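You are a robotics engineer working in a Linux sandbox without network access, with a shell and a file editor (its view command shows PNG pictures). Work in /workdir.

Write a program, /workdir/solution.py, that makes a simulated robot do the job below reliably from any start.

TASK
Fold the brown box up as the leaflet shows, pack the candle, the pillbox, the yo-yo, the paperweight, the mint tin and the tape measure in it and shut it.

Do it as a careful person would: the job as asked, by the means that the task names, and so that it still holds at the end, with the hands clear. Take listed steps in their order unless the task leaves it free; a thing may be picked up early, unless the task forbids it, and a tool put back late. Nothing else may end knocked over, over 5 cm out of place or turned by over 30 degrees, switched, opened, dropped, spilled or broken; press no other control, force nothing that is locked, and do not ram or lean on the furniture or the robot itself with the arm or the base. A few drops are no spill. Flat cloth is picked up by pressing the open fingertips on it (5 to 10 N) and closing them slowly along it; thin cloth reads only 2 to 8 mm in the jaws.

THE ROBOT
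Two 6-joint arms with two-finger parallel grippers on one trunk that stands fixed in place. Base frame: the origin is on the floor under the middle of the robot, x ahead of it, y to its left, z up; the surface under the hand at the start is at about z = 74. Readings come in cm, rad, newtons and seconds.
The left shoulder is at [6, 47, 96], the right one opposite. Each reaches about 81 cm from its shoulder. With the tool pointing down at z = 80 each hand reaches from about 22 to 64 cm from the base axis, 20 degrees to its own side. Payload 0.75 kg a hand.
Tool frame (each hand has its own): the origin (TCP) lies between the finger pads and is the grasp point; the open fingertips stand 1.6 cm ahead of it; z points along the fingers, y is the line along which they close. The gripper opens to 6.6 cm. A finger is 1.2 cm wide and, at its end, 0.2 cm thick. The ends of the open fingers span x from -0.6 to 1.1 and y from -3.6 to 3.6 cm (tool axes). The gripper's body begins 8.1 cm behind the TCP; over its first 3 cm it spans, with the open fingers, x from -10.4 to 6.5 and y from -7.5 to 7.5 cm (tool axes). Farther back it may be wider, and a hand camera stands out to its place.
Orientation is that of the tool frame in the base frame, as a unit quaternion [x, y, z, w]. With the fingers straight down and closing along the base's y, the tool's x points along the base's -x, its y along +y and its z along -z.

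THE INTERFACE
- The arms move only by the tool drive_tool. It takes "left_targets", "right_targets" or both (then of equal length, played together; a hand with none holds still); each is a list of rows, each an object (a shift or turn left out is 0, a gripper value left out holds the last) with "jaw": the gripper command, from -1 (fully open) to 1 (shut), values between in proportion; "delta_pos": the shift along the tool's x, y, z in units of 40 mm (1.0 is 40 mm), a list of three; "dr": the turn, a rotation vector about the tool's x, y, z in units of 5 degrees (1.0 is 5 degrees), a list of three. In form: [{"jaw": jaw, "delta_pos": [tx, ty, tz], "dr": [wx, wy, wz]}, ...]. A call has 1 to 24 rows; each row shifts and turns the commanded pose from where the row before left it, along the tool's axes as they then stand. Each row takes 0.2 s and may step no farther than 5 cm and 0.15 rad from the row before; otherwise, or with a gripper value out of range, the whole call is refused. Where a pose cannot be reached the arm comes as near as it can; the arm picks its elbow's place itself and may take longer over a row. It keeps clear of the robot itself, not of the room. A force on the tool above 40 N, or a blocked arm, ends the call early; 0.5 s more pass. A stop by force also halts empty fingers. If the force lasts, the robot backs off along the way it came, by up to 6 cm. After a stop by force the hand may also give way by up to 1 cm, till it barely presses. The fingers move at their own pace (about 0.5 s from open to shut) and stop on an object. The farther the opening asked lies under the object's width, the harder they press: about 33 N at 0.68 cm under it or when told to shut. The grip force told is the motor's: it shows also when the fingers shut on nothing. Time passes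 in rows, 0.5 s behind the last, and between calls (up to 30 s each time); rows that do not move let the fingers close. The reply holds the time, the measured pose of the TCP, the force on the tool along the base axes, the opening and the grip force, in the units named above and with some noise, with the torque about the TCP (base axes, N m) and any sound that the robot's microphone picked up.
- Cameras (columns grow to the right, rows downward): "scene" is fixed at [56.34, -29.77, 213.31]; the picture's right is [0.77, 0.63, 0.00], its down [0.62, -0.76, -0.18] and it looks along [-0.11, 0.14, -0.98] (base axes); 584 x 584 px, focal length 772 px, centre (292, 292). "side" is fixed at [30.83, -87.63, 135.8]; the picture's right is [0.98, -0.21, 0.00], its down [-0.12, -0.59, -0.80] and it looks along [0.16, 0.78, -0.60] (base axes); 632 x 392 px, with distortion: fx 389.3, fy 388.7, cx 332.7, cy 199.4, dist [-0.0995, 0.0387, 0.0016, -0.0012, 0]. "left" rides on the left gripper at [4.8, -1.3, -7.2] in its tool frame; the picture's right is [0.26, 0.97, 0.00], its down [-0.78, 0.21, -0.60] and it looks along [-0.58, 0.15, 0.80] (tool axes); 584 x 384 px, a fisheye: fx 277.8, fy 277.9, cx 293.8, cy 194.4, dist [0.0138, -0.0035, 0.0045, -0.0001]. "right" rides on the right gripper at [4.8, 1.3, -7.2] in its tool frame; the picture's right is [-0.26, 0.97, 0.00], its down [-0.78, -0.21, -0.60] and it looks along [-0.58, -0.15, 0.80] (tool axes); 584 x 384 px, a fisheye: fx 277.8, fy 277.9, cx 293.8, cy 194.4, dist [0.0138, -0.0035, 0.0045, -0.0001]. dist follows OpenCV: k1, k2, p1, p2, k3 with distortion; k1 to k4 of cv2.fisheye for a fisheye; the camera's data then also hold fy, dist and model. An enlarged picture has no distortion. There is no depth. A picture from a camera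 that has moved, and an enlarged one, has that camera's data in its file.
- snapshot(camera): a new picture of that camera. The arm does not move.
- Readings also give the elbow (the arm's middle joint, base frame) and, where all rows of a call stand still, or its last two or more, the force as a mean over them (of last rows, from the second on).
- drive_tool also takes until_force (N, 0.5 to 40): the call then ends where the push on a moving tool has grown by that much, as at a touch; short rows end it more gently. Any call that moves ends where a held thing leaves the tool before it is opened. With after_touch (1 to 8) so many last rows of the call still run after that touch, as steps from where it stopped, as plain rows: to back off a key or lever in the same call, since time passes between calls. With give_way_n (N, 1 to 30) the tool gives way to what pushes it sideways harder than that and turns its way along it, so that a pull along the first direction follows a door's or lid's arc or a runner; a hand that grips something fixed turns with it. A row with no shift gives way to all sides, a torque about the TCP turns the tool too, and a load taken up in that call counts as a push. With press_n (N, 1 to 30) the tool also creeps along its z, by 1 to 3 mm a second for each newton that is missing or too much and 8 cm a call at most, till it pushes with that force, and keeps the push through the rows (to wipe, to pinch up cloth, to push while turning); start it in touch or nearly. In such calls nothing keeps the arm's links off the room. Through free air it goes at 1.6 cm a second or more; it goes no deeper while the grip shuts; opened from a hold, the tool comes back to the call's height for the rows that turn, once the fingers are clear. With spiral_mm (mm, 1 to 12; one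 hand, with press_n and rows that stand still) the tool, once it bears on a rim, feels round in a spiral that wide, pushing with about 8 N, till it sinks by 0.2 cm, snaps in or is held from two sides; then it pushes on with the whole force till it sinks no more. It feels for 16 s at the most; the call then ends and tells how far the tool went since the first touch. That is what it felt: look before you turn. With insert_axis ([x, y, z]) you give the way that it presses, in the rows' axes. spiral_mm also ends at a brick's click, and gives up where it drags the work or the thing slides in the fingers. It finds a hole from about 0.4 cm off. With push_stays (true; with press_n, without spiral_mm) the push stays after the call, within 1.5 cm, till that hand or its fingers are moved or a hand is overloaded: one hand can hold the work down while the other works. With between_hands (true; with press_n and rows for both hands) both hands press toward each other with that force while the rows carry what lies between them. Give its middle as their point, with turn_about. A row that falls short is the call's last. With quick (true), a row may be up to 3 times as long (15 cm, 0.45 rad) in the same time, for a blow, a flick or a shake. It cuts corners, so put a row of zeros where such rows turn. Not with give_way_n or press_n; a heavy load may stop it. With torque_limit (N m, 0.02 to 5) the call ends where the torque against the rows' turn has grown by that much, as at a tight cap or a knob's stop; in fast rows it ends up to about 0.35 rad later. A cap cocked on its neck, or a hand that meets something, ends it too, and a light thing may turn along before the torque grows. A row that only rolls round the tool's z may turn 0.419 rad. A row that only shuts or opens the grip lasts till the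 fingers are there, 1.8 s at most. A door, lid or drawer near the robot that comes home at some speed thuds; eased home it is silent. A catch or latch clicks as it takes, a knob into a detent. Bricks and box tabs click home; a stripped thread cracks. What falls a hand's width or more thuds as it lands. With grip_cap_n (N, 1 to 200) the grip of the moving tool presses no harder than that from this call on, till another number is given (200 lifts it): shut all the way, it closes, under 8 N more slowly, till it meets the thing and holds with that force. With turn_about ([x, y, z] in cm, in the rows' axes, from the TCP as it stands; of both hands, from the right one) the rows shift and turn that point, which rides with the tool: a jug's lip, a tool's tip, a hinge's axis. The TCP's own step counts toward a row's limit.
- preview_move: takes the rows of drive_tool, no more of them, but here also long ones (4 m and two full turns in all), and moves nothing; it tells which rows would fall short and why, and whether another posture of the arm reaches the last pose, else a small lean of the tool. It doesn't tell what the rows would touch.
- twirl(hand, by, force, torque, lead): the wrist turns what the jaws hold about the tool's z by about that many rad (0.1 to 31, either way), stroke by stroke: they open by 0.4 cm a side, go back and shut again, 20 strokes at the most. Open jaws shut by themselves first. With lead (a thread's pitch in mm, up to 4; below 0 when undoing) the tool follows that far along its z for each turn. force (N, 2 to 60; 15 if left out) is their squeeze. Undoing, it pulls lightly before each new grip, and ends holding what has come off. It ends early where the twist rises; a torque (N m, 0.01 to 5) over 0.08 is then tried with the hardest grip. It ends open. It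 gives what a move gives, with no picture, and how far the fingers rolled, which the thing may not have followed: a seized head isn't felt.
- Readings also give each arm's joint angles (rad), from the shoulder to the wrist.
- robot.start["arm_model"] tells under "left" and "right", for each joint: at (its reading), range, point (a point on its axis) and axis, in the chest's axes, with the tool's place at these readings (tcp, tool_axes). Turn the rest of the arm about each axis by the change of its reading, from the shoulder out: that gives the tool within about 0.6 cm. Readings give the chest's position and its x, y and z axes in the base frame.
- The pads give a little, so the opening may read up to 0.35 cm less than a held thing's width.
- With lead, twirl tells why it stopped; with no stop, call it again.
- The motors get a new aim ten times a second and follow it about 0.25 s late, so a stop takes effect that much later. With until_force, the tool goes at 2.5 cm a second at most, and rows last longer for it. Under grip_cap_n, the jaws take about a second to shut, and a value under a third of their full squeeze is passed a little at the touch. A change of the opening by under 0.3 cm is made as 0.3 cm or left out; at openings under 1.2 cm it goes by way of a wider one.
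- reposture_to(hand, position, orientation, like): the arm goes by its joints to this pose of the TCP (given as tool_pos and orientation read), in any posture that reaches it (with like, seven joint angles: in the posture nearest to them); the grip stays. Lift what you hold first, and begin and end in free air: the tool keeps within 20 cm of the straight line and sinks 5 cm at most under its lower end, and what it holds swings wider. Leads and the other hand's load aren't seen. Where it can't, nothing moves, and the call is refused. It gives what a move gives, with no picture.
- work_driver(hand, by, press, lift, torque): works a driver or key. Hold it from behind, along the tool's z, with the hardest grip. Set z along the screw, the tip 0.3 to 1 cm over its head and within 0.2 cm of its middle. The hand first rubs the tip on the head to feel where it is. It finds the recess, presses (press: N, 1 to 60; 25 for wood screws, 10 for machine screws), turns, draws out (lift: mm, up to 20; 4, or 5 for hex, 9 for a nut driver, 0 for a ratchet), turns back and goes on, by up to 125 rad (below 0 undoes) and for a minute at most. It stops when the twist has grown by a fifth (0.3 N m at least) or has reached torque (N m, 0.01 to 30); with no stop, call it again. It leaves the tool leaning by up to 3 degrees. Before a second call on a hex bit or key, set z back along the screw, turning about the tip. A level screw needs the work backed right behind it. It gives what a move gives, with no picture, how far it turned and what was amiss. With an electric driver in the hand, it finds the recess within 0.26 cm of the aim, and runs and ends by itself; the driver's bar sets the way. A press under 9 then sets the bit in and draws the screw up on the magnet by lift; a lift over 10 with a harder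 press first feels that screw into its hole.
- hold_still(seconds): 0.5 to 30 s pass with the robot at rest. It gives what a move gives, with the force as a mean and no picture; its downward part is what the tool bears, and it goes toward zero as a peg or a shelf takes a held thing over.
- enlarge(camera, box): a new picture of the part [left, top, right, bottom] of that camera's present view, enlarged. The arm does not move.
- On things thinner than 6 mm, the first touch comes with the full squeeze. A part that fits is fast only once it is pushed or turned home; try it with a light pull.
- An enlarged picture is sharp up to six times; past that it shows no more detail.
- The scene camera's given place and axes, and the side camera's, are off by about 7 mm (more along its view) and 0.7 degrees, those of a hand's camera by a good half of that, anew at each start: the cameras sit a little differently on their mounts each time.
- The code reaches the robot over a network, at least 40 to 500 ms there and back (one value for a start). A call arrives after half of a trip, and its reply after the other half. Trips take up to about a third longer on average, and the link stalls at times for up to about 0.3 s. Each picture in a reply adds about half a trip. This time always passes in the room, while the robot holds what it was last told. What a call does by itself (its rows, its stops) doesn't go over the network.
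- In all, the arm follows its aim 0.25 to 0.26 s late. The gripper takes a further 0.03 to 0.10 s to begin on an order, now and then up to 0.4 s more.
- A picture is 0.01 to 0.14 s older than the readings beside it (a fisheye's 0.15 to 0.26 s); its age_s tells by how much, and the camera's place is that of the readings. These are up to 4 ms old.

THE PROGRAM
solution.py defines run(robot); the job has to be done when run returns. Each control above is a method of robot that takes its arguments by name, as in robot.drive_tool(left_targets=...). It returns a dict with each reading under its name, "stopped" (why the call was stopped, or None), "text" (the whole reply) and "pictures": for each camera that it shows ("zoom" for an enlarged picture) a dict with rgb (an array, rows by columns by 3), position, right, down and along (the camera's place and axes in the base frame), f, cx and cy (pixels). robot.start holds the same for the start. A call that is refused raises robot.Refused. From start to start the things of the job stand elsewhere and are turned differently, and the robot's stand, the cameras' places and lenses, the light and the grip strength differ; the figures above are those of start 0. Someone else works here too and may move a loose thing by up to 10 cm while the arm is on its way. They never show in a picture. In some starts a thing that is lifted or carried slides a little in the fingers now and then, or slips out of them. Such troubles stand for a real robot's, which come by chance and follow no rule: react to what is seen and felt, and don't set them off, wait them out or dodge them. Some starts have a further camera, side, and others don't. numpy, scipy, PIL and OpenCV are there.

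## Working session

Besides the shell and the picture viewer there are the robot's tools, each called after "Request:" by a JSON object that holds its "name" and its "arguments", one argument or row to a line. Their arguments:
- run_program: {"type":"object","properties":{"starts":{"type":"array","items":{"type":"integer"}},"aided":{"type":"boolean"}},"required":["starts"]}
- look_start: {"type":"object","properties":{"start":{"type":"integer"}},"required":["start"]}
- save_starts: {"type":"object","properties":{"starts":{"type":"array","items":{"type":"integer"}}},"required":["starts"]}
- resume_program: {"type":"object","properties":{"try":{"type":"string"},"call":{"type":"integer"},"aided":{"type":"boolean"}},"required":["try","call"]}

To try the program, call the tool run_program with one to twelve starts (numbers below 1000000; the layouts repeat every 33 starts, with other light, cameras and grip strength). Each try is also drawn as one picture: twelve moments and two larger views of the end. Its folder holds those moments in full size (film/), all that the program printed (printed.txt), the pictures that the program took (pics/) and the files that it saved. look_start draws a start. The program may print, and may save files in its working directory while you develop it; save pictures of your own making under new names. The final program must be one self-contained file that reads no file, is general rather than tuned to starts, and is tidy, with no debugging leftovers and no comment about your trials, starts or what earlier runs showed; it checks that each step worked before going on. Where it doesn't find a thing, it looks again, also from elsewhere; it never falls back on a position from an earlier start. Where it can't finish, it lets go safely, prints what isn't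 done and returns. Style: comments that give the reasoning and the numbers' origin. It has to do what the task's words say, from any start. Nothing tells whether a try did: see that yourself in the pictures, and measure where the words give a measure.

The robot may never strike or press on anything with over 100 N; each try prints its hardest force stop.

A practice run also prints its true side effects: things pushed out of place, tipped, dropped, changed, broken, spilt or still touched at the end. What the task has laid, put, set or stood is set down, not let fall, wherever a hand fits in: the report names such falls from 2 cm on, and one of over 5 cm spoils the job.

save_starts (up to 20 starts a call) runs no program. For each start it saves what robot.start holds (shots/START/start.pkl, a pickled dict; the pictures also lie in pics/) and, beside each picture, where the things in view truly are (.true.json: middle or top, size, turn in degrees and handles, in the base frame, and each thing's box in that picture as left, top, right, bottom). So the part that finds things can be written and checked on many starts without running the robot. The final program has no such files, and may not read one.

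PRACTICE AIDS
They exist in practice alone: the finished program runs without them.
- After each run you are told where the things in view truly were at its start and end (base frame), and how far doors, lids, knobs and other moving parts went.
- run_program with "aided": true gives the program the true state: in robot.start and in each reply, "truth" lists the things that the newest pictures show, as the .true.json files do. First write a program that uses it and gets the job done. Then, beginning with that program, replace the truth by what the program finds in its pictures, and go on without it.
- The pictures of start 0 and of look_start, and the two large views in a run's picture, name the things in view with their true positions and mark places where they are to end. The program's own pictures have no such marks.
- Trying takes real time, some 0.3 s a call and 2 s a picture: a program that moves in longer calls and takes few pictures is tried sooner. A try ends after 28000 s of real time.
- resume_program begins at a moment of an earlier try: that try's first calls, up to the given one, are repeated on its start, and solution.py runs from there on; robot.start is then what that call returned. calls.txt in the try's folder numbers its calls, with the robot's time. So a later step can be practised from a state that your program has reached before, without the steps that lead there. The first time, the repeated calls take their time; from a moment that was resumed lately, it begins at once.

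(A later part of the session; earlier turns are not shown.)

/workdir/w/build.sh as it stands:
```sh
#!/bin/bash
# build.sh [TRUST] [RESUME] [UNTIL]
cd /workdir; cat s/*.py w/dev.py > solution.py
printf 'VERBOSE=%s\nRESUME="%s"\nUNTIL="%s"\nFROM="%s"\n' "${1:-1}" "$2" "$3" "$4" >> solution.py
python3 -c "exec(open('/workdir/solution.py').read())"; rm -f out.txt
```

```bash
cd /workdir; cat s/h_pack.py
```

```text
# -------------------------------------------------------------------------------------- finding the things

def regular(count, radius):
    """Corners of a regular polygon with a side facing along x; `radius` is that of its inscribed circle."""
    angles = (np.arange(count) + 0.5) * 360 / count
    return np.c_[cos(angles), sin(angles)] * radius / cos(180 / count)


def trace(corners, spacing):
    """Points along a counter-clockwise polygon, and the outward normal at each."""
    points, normals = [], []
    for a, b in zip(corners, np.roll(corners, -1, 0)):
        count = int(np.linalg.norm(b - a) / spacing) + 1
        points += [a + (b - a) * (k + 0.5) / count for k in range(count)]
        normals += [unit(vec(b[1] - a[1], a[0] - b[0]))] * count
    return np.array(points), np.array(normals)


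class Kind(NamedTuple):
    """One of the things to pack, with its measured size. The fingers close along its x, across its width."""
    name: str
    width: float
    length: float
    height: float
    face: np.ndarray        # the clearest outline on its top
    period: int             # turn after which that outline looks the same; 0 for a round one
    marks: tuple            # whether the face is printed and whether it has a red ring: 1 yes, -1 no, 0 either
    cell: tuple             # its place on the box's floor


# The cells leave about 1 cm between neighbours and to the lid's wings, and 2 cm for a finger between the rows
# and along the front and the back. The tape measure's length allows for its tab at either end.
KINDS = (Kind("candle", 4.6, 4.6, 2.6, regular(24, 2.36), 0, (-1, 0), (-0.2, -4.0)),
         Kind("pillbox", 3.9, 3.9, 1.8, regular(24, 1.94), 0, (1, -1), (-6.4, 3.0)),
         Kind("yo-yo", 5.0, 5.0, 2.6, regular(24, 1.98), 0, (1, 1), (-0.9, 2.7)),
         Kind("paperweight", 4.5, 5.2, 2.0, regular(6, 2.25), 60, (1, -1), (-5.9, -3.3)),
         Kind("mint tin", 4.2, 5.6, 1.7, regular(4, 1) * (1.93, 2.66), 180, (1, -1), (5.7, -3.5)),
         Kind("tape measure", 5.0, 6.0, 1.7, regular(24, 2.46), 0, (1, -1), (5.5, 2.7)))


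class Thing(NamedTuple):
    kind: Kind
    foot: np.ndarray        # middle of its underside
    heading: float          # direction of its x

    def rim(self):
        """Points round the edge of its top."""
        face = self.kind.face
        edge = trace(face * self.kind.width / 2 / face[:, 0].max(), 0.7)[0]
        return self.foot + self.kind.height * UP + edge @ turn(UP, self.heading).T[:2]

    def crosswise(self):
        """The same thing, to be taken by its ends."""
        kind = self.kind._replace(width=self.kind.length, length=self.kind.width, face=self.kind.face[::-1, ::-1])
        return Thing(kind, self.foot, self.heading + 90)


class TopView:
    """A picture laid flat at the height of the things' tops, in which their outlines are sought."""
    CELL, REACH = 0.125, 30     # the templates reach so many cells from their middle

    def __init__(self, camera, low, high, z):
        self.camera, self.grid, self.z = camera, Grid(low, high, self.CELL), z
        log = np.log(blur(self.grid.view(camera, z), 0.7) + 8)
        # Edges as complex numbers of twice their direction, so that it is all one which side is the lighter,
        # and of size 1 on their crests unless they are fainter than 0.15 a cm.
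        dy, dx = np.gradient(log, self.CELL, axis=(0, 1))
        edges = ((dx + 1j * dy) ** 2).mean(-1)
        strength = np.sqrt(abs(edges)).astype(np.float32)
        self.edges = edges / (strength + 1e-6) / (cv2.dilate(strength, disc(1)) + 0.15)
        # The plain candle mottles by under 0.011 and the prints by over 0.022. Card is 0.3 redder than green,
        # the yo-yo's ring 0.42 or more.
        mottle = blur(abs(blur(log, 1) - blur(log, 4)).mean(-1), 4)
        ring = self.correlate(log[..., 0] - log[..., 1], trace(regular(24, 2.2), 0.05)[0])
        self.marks = np.dstack([(mottle - 0.016) / (mottle + 0.016), np.clip((ring - 0.38) / 0.15, -1, 1)])

    def correlate(self, image, points, weights=1.0):
        """At every cell the weighted mean of the image at these points round it."""
        kernel = np.zeros((2 * self.REACH + 1,) * 2, np.float32)
        cells = np.round(points / self.CELL).astype(int) + self.REACH
        np.add.at(kernel, (cells[:, 1], cells[:, 0]), weights / len(points))
        return cv2.filter2D(np.ascontiguousarray(image, np.float32), -1, kernel, borderType=cv2.BORDER_CONSTANT)

    def match(self, kind):
        """For every cell how well the kind's outline fits there, up to 1, and at which heading it does."""
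        headings, outline, scores = np.arange(0, kind.period or 1, 5), trace(kind.face, 0.05), []
        for heading in headings:
            points, normals = (k @ turn(UP, heading)[:2, :2].T for k in outline)
            wanted = (normals @ (1, 1j)) ** 2
            scores.append(sum(self.correlate(part(self.edges), points, part(wanted)) for part in (np.real, np.imag)))
        unlike = sum(map(abs, kind.marks)) - self.marks @ kind.marks
        return np.max(scores, 0) * (1 - 0.15 * unlike), headings[np.argmax(scores, 0)]

    def find(self, kinds, allowed, support):
        """The things that show, by name; `support` gives the height of the surface under a point."""
        matches = {kind.name: self.match(kind) for kind in kinds}
        free, found, kinds = allowed.copy(), {}, list(kinds)
        while kinds:
            kind = max(kinds, key=lambda k: (matches[k.name][0] * free).max())      # the surest match goes first
            kinds = [other for other in kinds if other is not kind]
            score, heading = matches[kind.name]
            cell = np.unravel_index((score * free).argmax(), free.shape)
            self.scores = {**getattr(self, "scores", {}), kind.name: (score * free).max()}
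            if score[cell] * free[cell] > 0.5:       # the things score 0.65 or more, stray edges up to 0.45
                seen = vec(*self.grid.xy[cell], self.z)
                free &= np.linalg.norm(self.grid.xy - seen[:2], axis=-1) > 3.2
                sight, foot = seen - self.camera.p, support(seen)
                middle = self.camera.p + sight * (foot + kind.height - self.camera.p[2]) / sight[2]
                found[kind.name] = Thing(kind, vec(*middle[:2], foot), heading[cell])
        return found


# ------------------------------------------------------------------------------------------------- packing

PITCHES = np.arange(-50, 51, 5)     # a hand reaches farther by leaning about its closing line
HEADINGS = np.arange(0, 360, 15)


def grips_on(foot, headings, pitches):
    """Tool places and axes, by heading and pitch, that put the middle of the pads 1 cm over a thing's foot."""
    R = turn(UP, headings)[:, None] @ np.c_[Y, X, -UP] @ turn(Y, pitches)
    return foot + 1.05 * UP - R @ vec(0.25, 0, TIP - 0.6), R


def grip_on(foot, heading, pitch):
    return Pose(*(k[0, 0] for k in grips_on(foot, [heading], [pitch])))


def turn_between(a, b, period=360):
    return (b - a + period / 2) % period - period / 2


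def cell_of(box, kind):
    return box.point(vec(*kind.cell, CARD))


class Move(NamedTuple):
    hand: str
    pick: Pose
    raised: Pose
    over: Pose
    put: Pose
    packs: bool     # whether it ends in the box


class Transfer:
    """Plans how a thing gets to its cell: at once, or to a stop from which the right hand can take it on.

    A hand leans alike where it takes the thing and where it sets it down, so the thing stays level."""

    def __init__(self, job, thing, others, shunned):
        """`shunned` are the headings at which a grip on this thing has failed."""
        self.job, self.thing, self.kind = job, thing, thing.kind
        clutter = np.concatenate([job.box.edges()] + [other.rim() for other in others])
        self.clutter = clutter[clutter[:, 2] > TABLE + 0.6]
        self.headings = thing.heading + np.arange(0, 360, self.kind.period or 15)
        self.opening = min(self.kind.width + (0.9 if job.box.holds(thing.foot) else 2), WIDE)
        doubt = sum((abs(turn_between(k, self.headings, 180)) < 35 for k in shunned), 0 * self.headings)
        self.picks = {hand: self.room_at(hand, thing.foot, self.headings, self.opening) for hand in SIDE}
        self.doubt = 0.3 * doubt

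    def room_at(self, hand, foot, headings, opening=None):
        """By heading and pitch, the room that arm and hand have there; to set the thing down if no opening."""
        p, R = grips_on(foot, headings, PITCHES)
        near = self.clutter[np.linalg.norm(self.clutter - foot, axis=1) < 15]
        x, y, z = np.moveaxis((near - p[..., None, :]) @ R, -1, 0)
        # The fingers are wedges that thicken by these slopes from their tips; the gripper's body follows them.
        back, span = TIP - z, (opening or self.kind.width + 0.8) / 2 + 0.15
        fingers = np.maximum.reduce([-0.2 - 0.355 * back - x, x - 0.75 - 0.22 * back, abs(y) - span - 0.44 * back, -back])
        body = np.maximum.reduce([abs(x + 2.1) - 8.6, abs(y) - 7.5, 8.2 - back])
        room = np.minimum(fingers, body).min(-1, initial=9)
        if opening is None:
            beside = abs((near - foot) @ turn(UP, headings))[..., :2] - vec(self.kind.width, self.kind.length) / 2
            room = np.minimum(room, beside.max(-1).min(-1, initial=9)[:, None])
        outline = outline_of(p, R)
        tall = self.job.room.clearance(np.maximum(outline, (-np.inf, -np.inf, TABLE + THING_TOP + 1))).min(-1)
        over_board = outline[..., HAND_OUTLINE[:, 2] < 0, 2].min(-1) - TABLE - BOARD_TOP
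        arm = np.minimum(ease(hand, p, R), 3 * over_board - 1)
        return np.minimum.reduce([room, tall / 2 + 0.1, np.where(arm > 0, 0.3 + arm / 3, arm - 1)])

    def best(self, hand, feet, headings, worth, packs):
        """The roomiest move to one of the places; `worth` caps the merit of each place and heading."""
        picks = self.picks[hand]
        if picks.max() < -0.5 or not len(feet):
            return None
        puts = np.minimum([self.room_at(hand, foot, headings) for foot in feet], worth[..., None])
        room = np.minimum(picks[:, None, None], puts)
        twist = abs(turn_between(self.headings[:, None], headings))
        merit = room - abs(PITCHES) / 100 - (twist / 900 + self.doubt[:, None])[:, None, :, None]
        # A wall gives way by half a cm. Into the box the hand leans less, since it is less exact when it leans.
        merit[(room < -0.5) | (packs & (abs(PITCHES) > 25))] = -np.inf
        for index in np.argsort(-merit, axis=None)[:min(300, np.isfinite(merit).sum())]:
            taken, place, left, pitch = np.unravel_index(index, merit.shape)
            pick = grip_on(self.thing.foot, self.headings[taken], PITCHES[pitch])
            put = grip_on(feet[place], headings[left], PITCHES[pitch])
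            # It is carried just clear of what lies along its way, so that it cannot fall far.
            way = np.linspace(self.thing.foot, feet[place], 12)
            beneath = np.linalg.norm((self.clutter[:, None] - way)[..., :2], axis=-1).min(1) < 6
            height = self.clutter[beneath, 2].max(initial=TABLE + BOARD_TOP) + 1.5
            raised, over = pick.shifted((height - way[0, 2]) * UP), put.shifted((height - way[-1, 2]) * UP)
            if reaches(hand, self.job.arms[hand].straight(raised, over, put, start=pick), -0.3):
                return Move(hand, pick.opened(self.opening), raised, over, put, packs)
        return None

    def stops(self):
        """Free, level places on the table or the board, where both hands come near."""
        room = self.job.room
        feet = Grid((24, -24), (54, 24), 2).points(TABLE).reshape(-1, 3)
        off_board = room.grid.look_up(room.off_board, feet)
        feet[:, 2] += BOARD_TOP * (off_board < 0)
        x, y, _ = self.job.box.local(feet).T
        apart = np.linalg.norm((feet[:, None] - self.clutter)[..., :2], axis=-1).min(1)
        return feet[(abs(off_board) > 3.3) & (room.support(feet) > 4) & (apart > 5)
                    & ((y > HALF_DEPTH) | (abs(x) > HALF_WIDTH))]

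    def plan(self):
        box = self.job.box
        cell, across = cell_of(box, self.kind), box.yaw + vec(90, -90)
        # It may stand a little off its cell where a neighbour crowds it.
        nudges = np.array([(x, y, 0) for x in (0, -0.35, 0.35) for y in (0, -0.3, 0.3)])
        cells, worth = cell + nudges @ box.R.T, 0.6 - 0.5 * np.linalg.norm(nudges, axis=1)[:, None]
        by_ends = self.kind.width > self.kind.length
        for hand in SIDE:
            move = not by_ends and self.best(hand, cells, across, worth, True)
            if move:
                return move
        feet, into_cell = self.stops(), np.max([self.room_at("right", k, across) for k in cells], (0, 1))
        fits = (into_cell > -0.5) & (abs(PITCHES) <= 25)
        onward = np.array([(np.minimum(self.room_at("right", foot, HEADINGS, WIDE), into_cell + 1)
                            - abs(PITCHES) / 50)[:, fits].max(1, initial=-9) for foot in feet])
        alike = range(90 * by_ends, 360, self.kind.period or 15)
        onward = np.max([np.roll(onward.reshape(-1, len(HEADINGS)), k // 15, 1) for k in alike], 0)
        useful = onward.max(1) > 0
        for hand in ("left", "right"):
            move = self.best(hand, feet[useful], HEADINGS, onward[useful], False)
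            if move:
                return move
        return None


class Pack(Step):
    """Each try looks for the things anew and makes one move."""
    tries = 32
    SQUEEZE = 15        # several times what the heaviest thing needs, and harmless to the tin

    def __init__(self):
        self.waiting, self.loose = list(KINDS), True
        self.set_in, self.unseen = set(), []
        self.shunned = {kind.name: [] for kind in KINDS}
        stop = vec(-2, HALF_DEPTH + 6.5, 0)
        self.wants = [Need("right", {k: [grip_on(vec(*kind.cell, CARD), k, 0) for kind in KINDS] for k in (90, -90)}),
                      Need("right", {k: [grip_on(stop, k, 0)] for k in (0, 90, 180, 270)}),
                      Need("left", {(k, pitch): [grip_on(stop, k, pitch)] for k in (0, 45, 180, 225) for pitch in (-20, 0, 20)})]

    @property
    def name(self):
        return "packing the " + ", the ".join(kind.name for kind in self.waiting or KINDS)

    def done(self, job):
        return not self.waiting

    def will_do(self, job):
        return not self.loose

    def needs(self, box):
        return self.wants

    def run(self, job):
        things = job.find_things()
        # A thing that fell into the box is set down anew, wherever it landed.
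        self.waiting = [kind for kind in KINDS if kind.name not in self.set_in or kind.name not in things
                        or np.linalg.norm(things[kind.name].foot - cell_of(job.box, kind)) > 0.9]
        self.loose = not all(kind.name in things and job.box.holds(things[kind.name].foot) for kind in KINDS)
        for name in (kind.name for kind in self.waiting if kind.name in things):
            others = [thing for other, thing in things.items() if other != name]
            for thing in [things[name]] + [things[name].crosswise()] * (things[name].kind.period == 180):
                move = Transfer(job, thing, others, self.shunned[name]).plan()
                if move:
                    self.set_in.discard(name)
                    self.bring(job, thing, self.take(job, thing, move))
                    return
        if self.waiting:
            raise Snag("no way is found to the things that are left")

    def take(self, job, thing, move):
        """Returns the move, corrected by what the hand's camera sees from close by."""
        arm, kind = job.arms[move.hand], thing.kind
        job.travel(arm, move.pick.shifted(4.8 * UP))
        view = TopView(job.hand_view(arm)[0], thing.foot[:2] - 7, thing.foot[:2] + 7, thing.foot[2] + kind.height)
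        near = np.linalg.norm(view.grid.xy - thing.foot[:2], axis=-1) < 1.2
        seen = view.find([kind], near, lambda point: thing.foot[2]).get(kind.name)
        if seen:
            twist = turn(UP, np.clip(turn_between(thing.heading, seen.heading, kind.period or 1), -10, 10))
            pick, raised = (k.turned(twist, thing.foot).shifted(seen.foot - thing.foot) for k in move[1:3])
            move = move._replace(pick=pick, raised=raised)
        elif not any(np.linalg.norm(thing.foot - foot) < 0.5 for foot in self.unseen):
            self.unseen.append(thing.foot)      # if the scene camera sees it there again, it is believed
            raise Snag(f"the {kind.name} is not where it was")
        self.shunned[kind.name].append(np.degrees(np.arctan2(move.pick.R[1, 1], move.pick.R[0, 1])))
        self.lower(arm, move.pick, kind.height + 0.3, kind.height - 1.3)
        if not -0.5 < arm.grip(0, cap=self.SQUEEZE) - kind.width < 0.25:
            raise Snag(f"the grip on the {kind.name} is amiss")
        self.shunned[kind.name].pop()
        return move

    @staticmethod
    def lower(arm, pose, clear, probe):
        """Go down from `clear` over the pose; at `probe` over it, a hand that met something has only touched it."""
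        arm.line(pose.shifted(clear * UP), step=1.5)
        arm.settle(0.1, 2)
        arm.line(pose.shifted(probe * UP), step=0.8)
        if arm.pose().p[2] > arm.goal.p[2] + 0.45:
            raise Snag("something is in the way")
        arm.line(pose, step=0.5)

    def bring(self, job, thing, move):
        arm, kind, over, put = job.arms[move.hand], thing.kind, move.over, move.put
        arm.loaded = True
        try:
            arm.line(move.raised, step=1.5)
            for _ in range(3):
                arm.line(over, step=2)
                before = job.box
                if not (move.packs and job.box_has_moved()):
                    break
                over, put = (job.world(before.own(k)) for k in (over, put))
            self.set_down(arm, kind, put)
        except Snag:
            if arm.read("width") > kind.width - 1:      # it is still held, and goes back to where it stood
                arm.line(arm.goal.shifted((over.p - arm.goal.p) * UP), move.raised, step=2)
                self.set_down(arm, kind, move.pick.opened(None))
            raise
        finally:
            arm.loaded = False
        if move.packs:
            self.set_in.add(kind.name)

    def set_down(self, arm, kind, pose):
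        self.lower(arm, pose.shifted(-0.1 * UP), 3.4, 1.0)
        if arm.read("width") < kind.width - 1:
            raise Snag(f"the {kind.name} has slipped")
        arm.loaded = False
        arm.grip(kind.width + 0.8, cap=self.SQUEEZE)
        arm.line(pose.shifted(5 * UP), step=1.2)
```

```bash
cd /workdir; cat s/i_job.py
```

```text
# ------------------------------------------------------------------------------------------------- the job

# Calibration views in the blank's frame: fingertips (x, y, z), turn about the vertical, lean toward -y and +x.
VIEWS = {"right": [(-5, 0, 17, 0, 0, 0), (-3, -5, 11, -69, 0, 0), (3, 5, 10, -34, 23, 11), (1, -3, 10, 69, 17, -17),
                   (5, 7, 11, 126, -6, 23), (-5, 7, 9, 57, -17, 11), (-5, -10, 9, 11, 11, -23), (7, -5, 9, 137, 23, 0)],
         "left": [(-3, 21, 17, 0, 0, -11), (-1, 17, 11, -57, 11, -17), (1, 11, 11, -34, 23, -29),
                  (-3, 19, 10, -126, 17, -6), (-1, 9, 11, -92, 6, -34), (-7, 15, 10, 34, -6, -23),
                  (3, 19, 10, 69, 23, -17), (5, 17, 10, -137, 29, -17)]}


def view_poses(hand):
    return [hand_at(vec(x, y, z), -UP, Y, WIDE).turned(spin(np.radians([b, -a, 0])) @ turn(UP, heading), vec(x, y, z))
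            for x, y, z, heading, a, b in VIEWS[hand]]


def parking_places(hand, target):
    """Poses close to the shoulder and high over the table, from which the hand's camera looks at the target."""
    places = [shoulder(hand) + turn(UP, SIDE[hand] * heading) @ vec(out, 0, -4)
              for heading in range(-45, 76, 15) for out in (27, 33)]
    toward = [unit((target - tips) * (1, 1, 0)) for tips in places]
    return [hand_at(tips, way * sin(32) - UP * cos(32), np.cross(UP, way), WIDE) for tips, way in zip(places, toward)]


class Job:
    def __init__(self, robot):
        self.rig = Rig(robot)
        self.right, self.left = self.rig.arms
        self.arms = {arm.hand: arm for arm in self.rig.arms}
        self.whole = Camera(robot.start["pictures"]["scene"], self.rig.bodies())    # kept at its true pose
        self.given_R = self.whole.R
        self.box = Box((42, -15, TABLE), 0)
        self.room, self.overviews, self.sightings = None, [], []
        self.steps = [Fold("far side", 78, 66, 155), Fold("near side", 78, 66, 155),
                      Ear("near", "front"), Ear("near", "back"), Ear("far", "back"), Ear("far", "front"),
                      Fold("wall top", 16, 12, 58), RaiseFront(), RollFront(),
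                      Fold("far wing", 85, 78, 172), Fold("near wing", 85, 78, 172), Fold("tuck", 63, 55, 128),
                      BackEars(), RaiseBack(), Pack(), Shut()]

    def note(self, text):
        pass

    # ---- seeing

    def scene(self, points=None):
        """A scene picture at the camera's true pose: all of it, or enlarged round the points."""
        camera = self.rig.picture("scene", None if points is None else self.whole.frame_round(points))
        return camera.placed(self.whole.p, self.whole.R @ self.given_R.T @ camera.R)

    def hand_view(self, arm):
        camera = self.rig.picture(arm.hand)
        given = Pose(camera.p, camera.R)
        return camera.placed(*true_camera(arm.hand, arm.joints(), given, arm.zero, arm.mount)[:2]), given

    def surround(self, spare):
        edges = self.box.edges()[::8]
        return np.concatenate([edges + spare * k for k in (X, -X, Y, -Y)])

    def other(self, arm):
        return self.left if arm is self.right else self.right

    def park(self, arm, points, kept_free, watching=False):
        """Take a hand to where it hides none of the points and keeps out of the balls `kept_free`."""
        def cost(pose):
            q = arm.solve(pose)
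            body, room = body_of(arm.hand, q), (self.room.ease if self.room else ease)(arm.hand, pose.p, pose.R)
            blocked = gap_between(arm.sweep(pose), self.other(arm).body()) < 0
            return (30 * hidden_by(body, self.whole.p, points).mean() + 5 * (room < 0) + 20 * blocked
                    + max(10 - gap_between(body, kept_free), 0) + abs(q - arm.joints())[:3].sum() / 4
                    + watching * np.linalg.norm(pose.p - self.box.origin) / 40)

        place = min(parking_places(arm.hand, points.mean(0)), key=cost)
        if np.linalg.norm(place.p - arm.goal.p) > 1:
            arm.unload()
            arm.cap = 200
            arm.travel(place, self.headroom())

    def clear_view(self, points, watching=None):
        """Take the hands up and out of the scene camera's view of these points; one may be wanted to watch."""
        for arm in sorted(self.rig.arms, key=lambda k: k is watching):
            if arm is watching or not arm.is_up() or hidden_by(arm.body(), self.whole.p, points).any():
                self.park(arm, points, self.other(arm).body(), arm is watching)

    def travel(self, arm, pose):
        """Take a hand to `pose`; the other arm makes way unless it is at work."""
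        other, sweep = self.other(arm), arm.sweep(pose)
        if other.is_up() and gap_between(sweep, other.body()) < 6:
            self.park(other, self.surround(1), sweep)
        arm.unload()
        arm.cap = 200
        arm.travel(pose, self.headroom())

    def headroom(self):
        return max(self.box.edges()[:, 2].max() - TABLE + 4, 9)

    def look(self, hinges=()):
        """Find the box and the angles of its creases anew; `hinges` may have changed a lot."""
        for attempt in range(4):
            self.clear_view(self.surround(1 + 5 * attempt), self.right)
            if attempt:
                self.box = find_box(self.scene(), self.box, np.arange(-45, 46, 3))[0]
            fit = read_box(self.scene(self.surround(4)), self.hand_view(self.right)[0], self.box, hinges)
            if fit.share > 0.6 and fit.camera.shows(fit.camera.project(fit.box.edges())).mean() > 0.9:
                self.box = fit.box
                return
        raise Unfinished("the box is not to be seen")

    def box_has_moved(self):
        """Check, past the arms, whether somebody has moved the box while they were on their way."""
        fit = place_box(self.scene(self.surround(10)), self.box)
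        moved = fit.share > 0.5 and np.linalg.norm(fit.box.edges() - self.box.edges(), axis=1).mean() > 0.6
        if moved:
            self.box = fit.box
        return moved

    def glance(self):
        if self.box_has_moved():
            raise Snag("the box has moved")

    def support(self, point):
        """Height of the surface that a thing stands on there."""
        if self.box.holds(point):
            return TABLE + CARD
        return TABLE + BOARD_TOP * (self.room.grid.look_up(self.room.off_board, point) < 0)

    def find_things(self):
        """The things by name. Those that the first picture misses are sought farther, and from the hands."""
        floor = self.box.point(np.array([(x, y, 0) for x in (-10, 10) for y in (-9, 9)]))
        places = np.r_[floor[:, :2], self.room.grid.xy[self.room.off_board < 0]]
        things, looks = {}, [(5, None), (16, None), (16, self.left), (16, self.right)]
        for spare, arm in looks:
            low, high = places.min(0) - spare, places.max(0) + spare
            region = Grid(low + 4, high - 2, 3).points(TABLE + 2).reshape(-1, 3)
            self.clear_view(region, arm)
            view = TopView(self.hand_view(arm)[0] if arm else self.scene(region), low, high, TABLE + 2.6)
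            points = view.grid.points(TABLE + THING_TOP + 1)
            allowed = (self.room.clearance(points) > 1) & (self.room.support(points) > 0)
            for thing in things.values():
                allowed &= np.linalg.norm((points - thing.foot)[..., :2], axis=-1) > 3.2
            things.update(view.find([kind for kind in KINDS if kind.name not in things], allowed, self.support))
            if len(things) == len(KINDS):
                break
        return things

    def survey(self):
        """Find the blank, and from its outline the true pose of the scene camera."""
        for attempt in range(4):
            self.overviews.append(self.scene() if attempt else self.whole)
            self.box, score = find_box(self.overviews[-1], self.box, np.arange(-180, 180, 3))
            self.clear_view(self.surround(3) if score > 1 else Grid((25, -55), (60, 25), 5).points(TABLE).reshape(-1, 3))
            self.overviews.append(self.scene())
            self.box = find_box(self.overviews[-1], self.box, np.arange(-180, 180, 3))[0]
            camera = self.scene(self.surround(4))
            fit = fit_edges(camera, self.box, (16, 10, 6, 4, 3, 2, 2), box_play=(2, 3), camera_play=(1.0, 0.7))
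            if fit.share > 0.7:
                self.box = fit.box
                self.whole = self.whole.placed(fit.camera.p, fit.camera.R @ camera.R.T @ self.whole.R)
                self.blank = self.box
                self.map_room()
                return
        raise Unfinished("the blank is not to be seen")

    def map_room(self):
        self.room = Room([camera.placed(self.whole.p, self.whole.R) for camera in self.overviews], self.blank)

    def calibrate(self, arm):
        """Look at the blank from many sides to learn where the hand truly is."""
        views = view_poses(arm.hand)
        for k in range(2 * len(views)):
            seen = sum(sighting.hand == arm.hand for sighting in self.sightings)
            if k >= len(views) and seen >= 6:
                break
            pose = eased(arm.hand, self.world(views[k % len(views)].shifted(3 * UP * (k // len(views)))), spare=1)
            if self.room.ease(arm.hand, pose.p, pose.R) < 0:
                continue
            self.travel(arm, pose)
            arm.settle(0.1, 1)
            camera, given = self.hand_view(arm)
            if self.box_has_moved():
                self.look()
                continue
            fit = fit_edges(camera, self.box, (40, 30, 20, 14, 9, 6, 4, 3, 3), camera_play=(1, 4))
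            if fit.count >= 40 and fit.share > 0.75:
                self.sightings.append(sighting_of(arm.hand, arm.joints(), given, fit))
                self.put_right(calibrate(self.rig.arms, self.sightings, self.box.origin))
        if sum(sighting.hand == arm.hand for sighting in self.sightings) < 4:
            raise Unfinished(f"the {arm.hand} hand's camera does not find the blank")

    def put_right(self, change):
        self.sightings = [seen._replace(found=change(seen.found)) for seen in self.sightings]
        self.whole = self.whole.placed(*change(Pose(self.whole.p, self.whole.R))[:2])
        self.box, self.blank = (box.put(change(Pose(box.origin, box.R))) for box in (self.box, self.blank))

    # ---- working

    def world(self, pose):
        return self.box.world(pose)

    def way(self, need):
        return best_way(self.room, self.box, need)

    def hover(self, arm, pose, rise=7.0, glance=True):
        """Bring a hand over a pose of the box frame."""
        self.travel(arm, eased(arm.hand, self.world(pose).shifted(rise * UP), spare=-0.25))
        if glance:
            self.glance()

    def attempt(self, work, hinges=()):
        try:
            work()
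        except Snag as snag:
            print(f"Stopped ({snag}); looking again.")
            for arm in self.rig.arms:
                self.room.caution += 1.0 * (not arm.in_step)
                arm.back_off()
        self.look(hinges)

    def make_room(self, needs, later):
        for _ in range(3):
            carry = Carry(self.box)
            place = better_place(self.room, self.box, needs, later, carry.need)
            if place is None:
                return
            self.attempt(lambda: carry.run(self, place))

    def work_through(self, step, later):
        self.room.caution = 0.0
        for _ in range(step.tries):
            if step.done(self):
                return
            self.make_room(step.needs(self.box), [need for other in later for need in other.needs(self.box)])
            self.attempt(lambda: step.run(self), step.hinges)
        if not (step.done(self) or step.will_do(self)):
            raise Unfinished(f"{step.name} does not take")

    def prepare(self):
        self.survey()
        self.calibrate(self.right)
        self.look()
        sides = self.steps[:2]
        # The left hand is calibrated about where it will work, over the blank's front.
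        self.make_room([Need("left", {0: [hand_at(vec(-2, 14, 3), -UP, Y)]})],
                       [need for step in sides for need in step.needs(self.box)])
        self.calibrate(self.left)
        self.map_room()
        self.look()
        # The handier side goes first; once it stands, the blank is easily carried by it.
        here = place_of(self.room, self.box)
        self.steps[:2] = sorted(sides, key=lambda step: -min(here.suit(step.needs(self.box))[0], 1.5))

    def run(self):
        try:
            self.prepare()
            while self.steps:
                self.work_through(self.steps[0], self.steps[1:3])
                self.steps.pop(0)
        except (Unfinished, Snag, self.rig.robot.Refused) as trouble:
            print(f"Giving up: {trouble}. Not done: {', '.join(step.name for step in self.steps)}.")
            for arm in self.rig.arms:
                arm.back_off()


def run(robot):
    Job(robot).run()
```

```bash
cd /workdir; w/build.sh 1 "" "" ""; ls runs | tail -8; cat w/out.sh
```

```text
068_start0
069_start0
070_start1
070_start4
071_start15
071_start17
071_start4
071_start9
#!/bin/bash
# out.sh DIR: condensed log
cd /workdir; for d in "$@"; do d=$(ls -d runs/$d* | tail -1); echo "== $d $(tail -1 $d/calls.txt | cut -c1-30)"; cat $d/out.txt | sed 's/err \[[^]]*\] //; s/^  look \([0-9]*\) t[0-9]* \[[^]]*\] -*[0-9]*/ @\1/; s/^STEP \([0-9]*\) \(.*\)/\n\1 \2:/; s/heard: //; s/  */ /g' | grep -v -e "held thing left the tool; the comma" -e "passed its limit $" -e "^ things" -e "^ seen" -e "^ @[0-9]* *$" | cut -c1-${W:-170} | tr '\n' ';' | sed 's/;;/\n/g'; echo; done
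```

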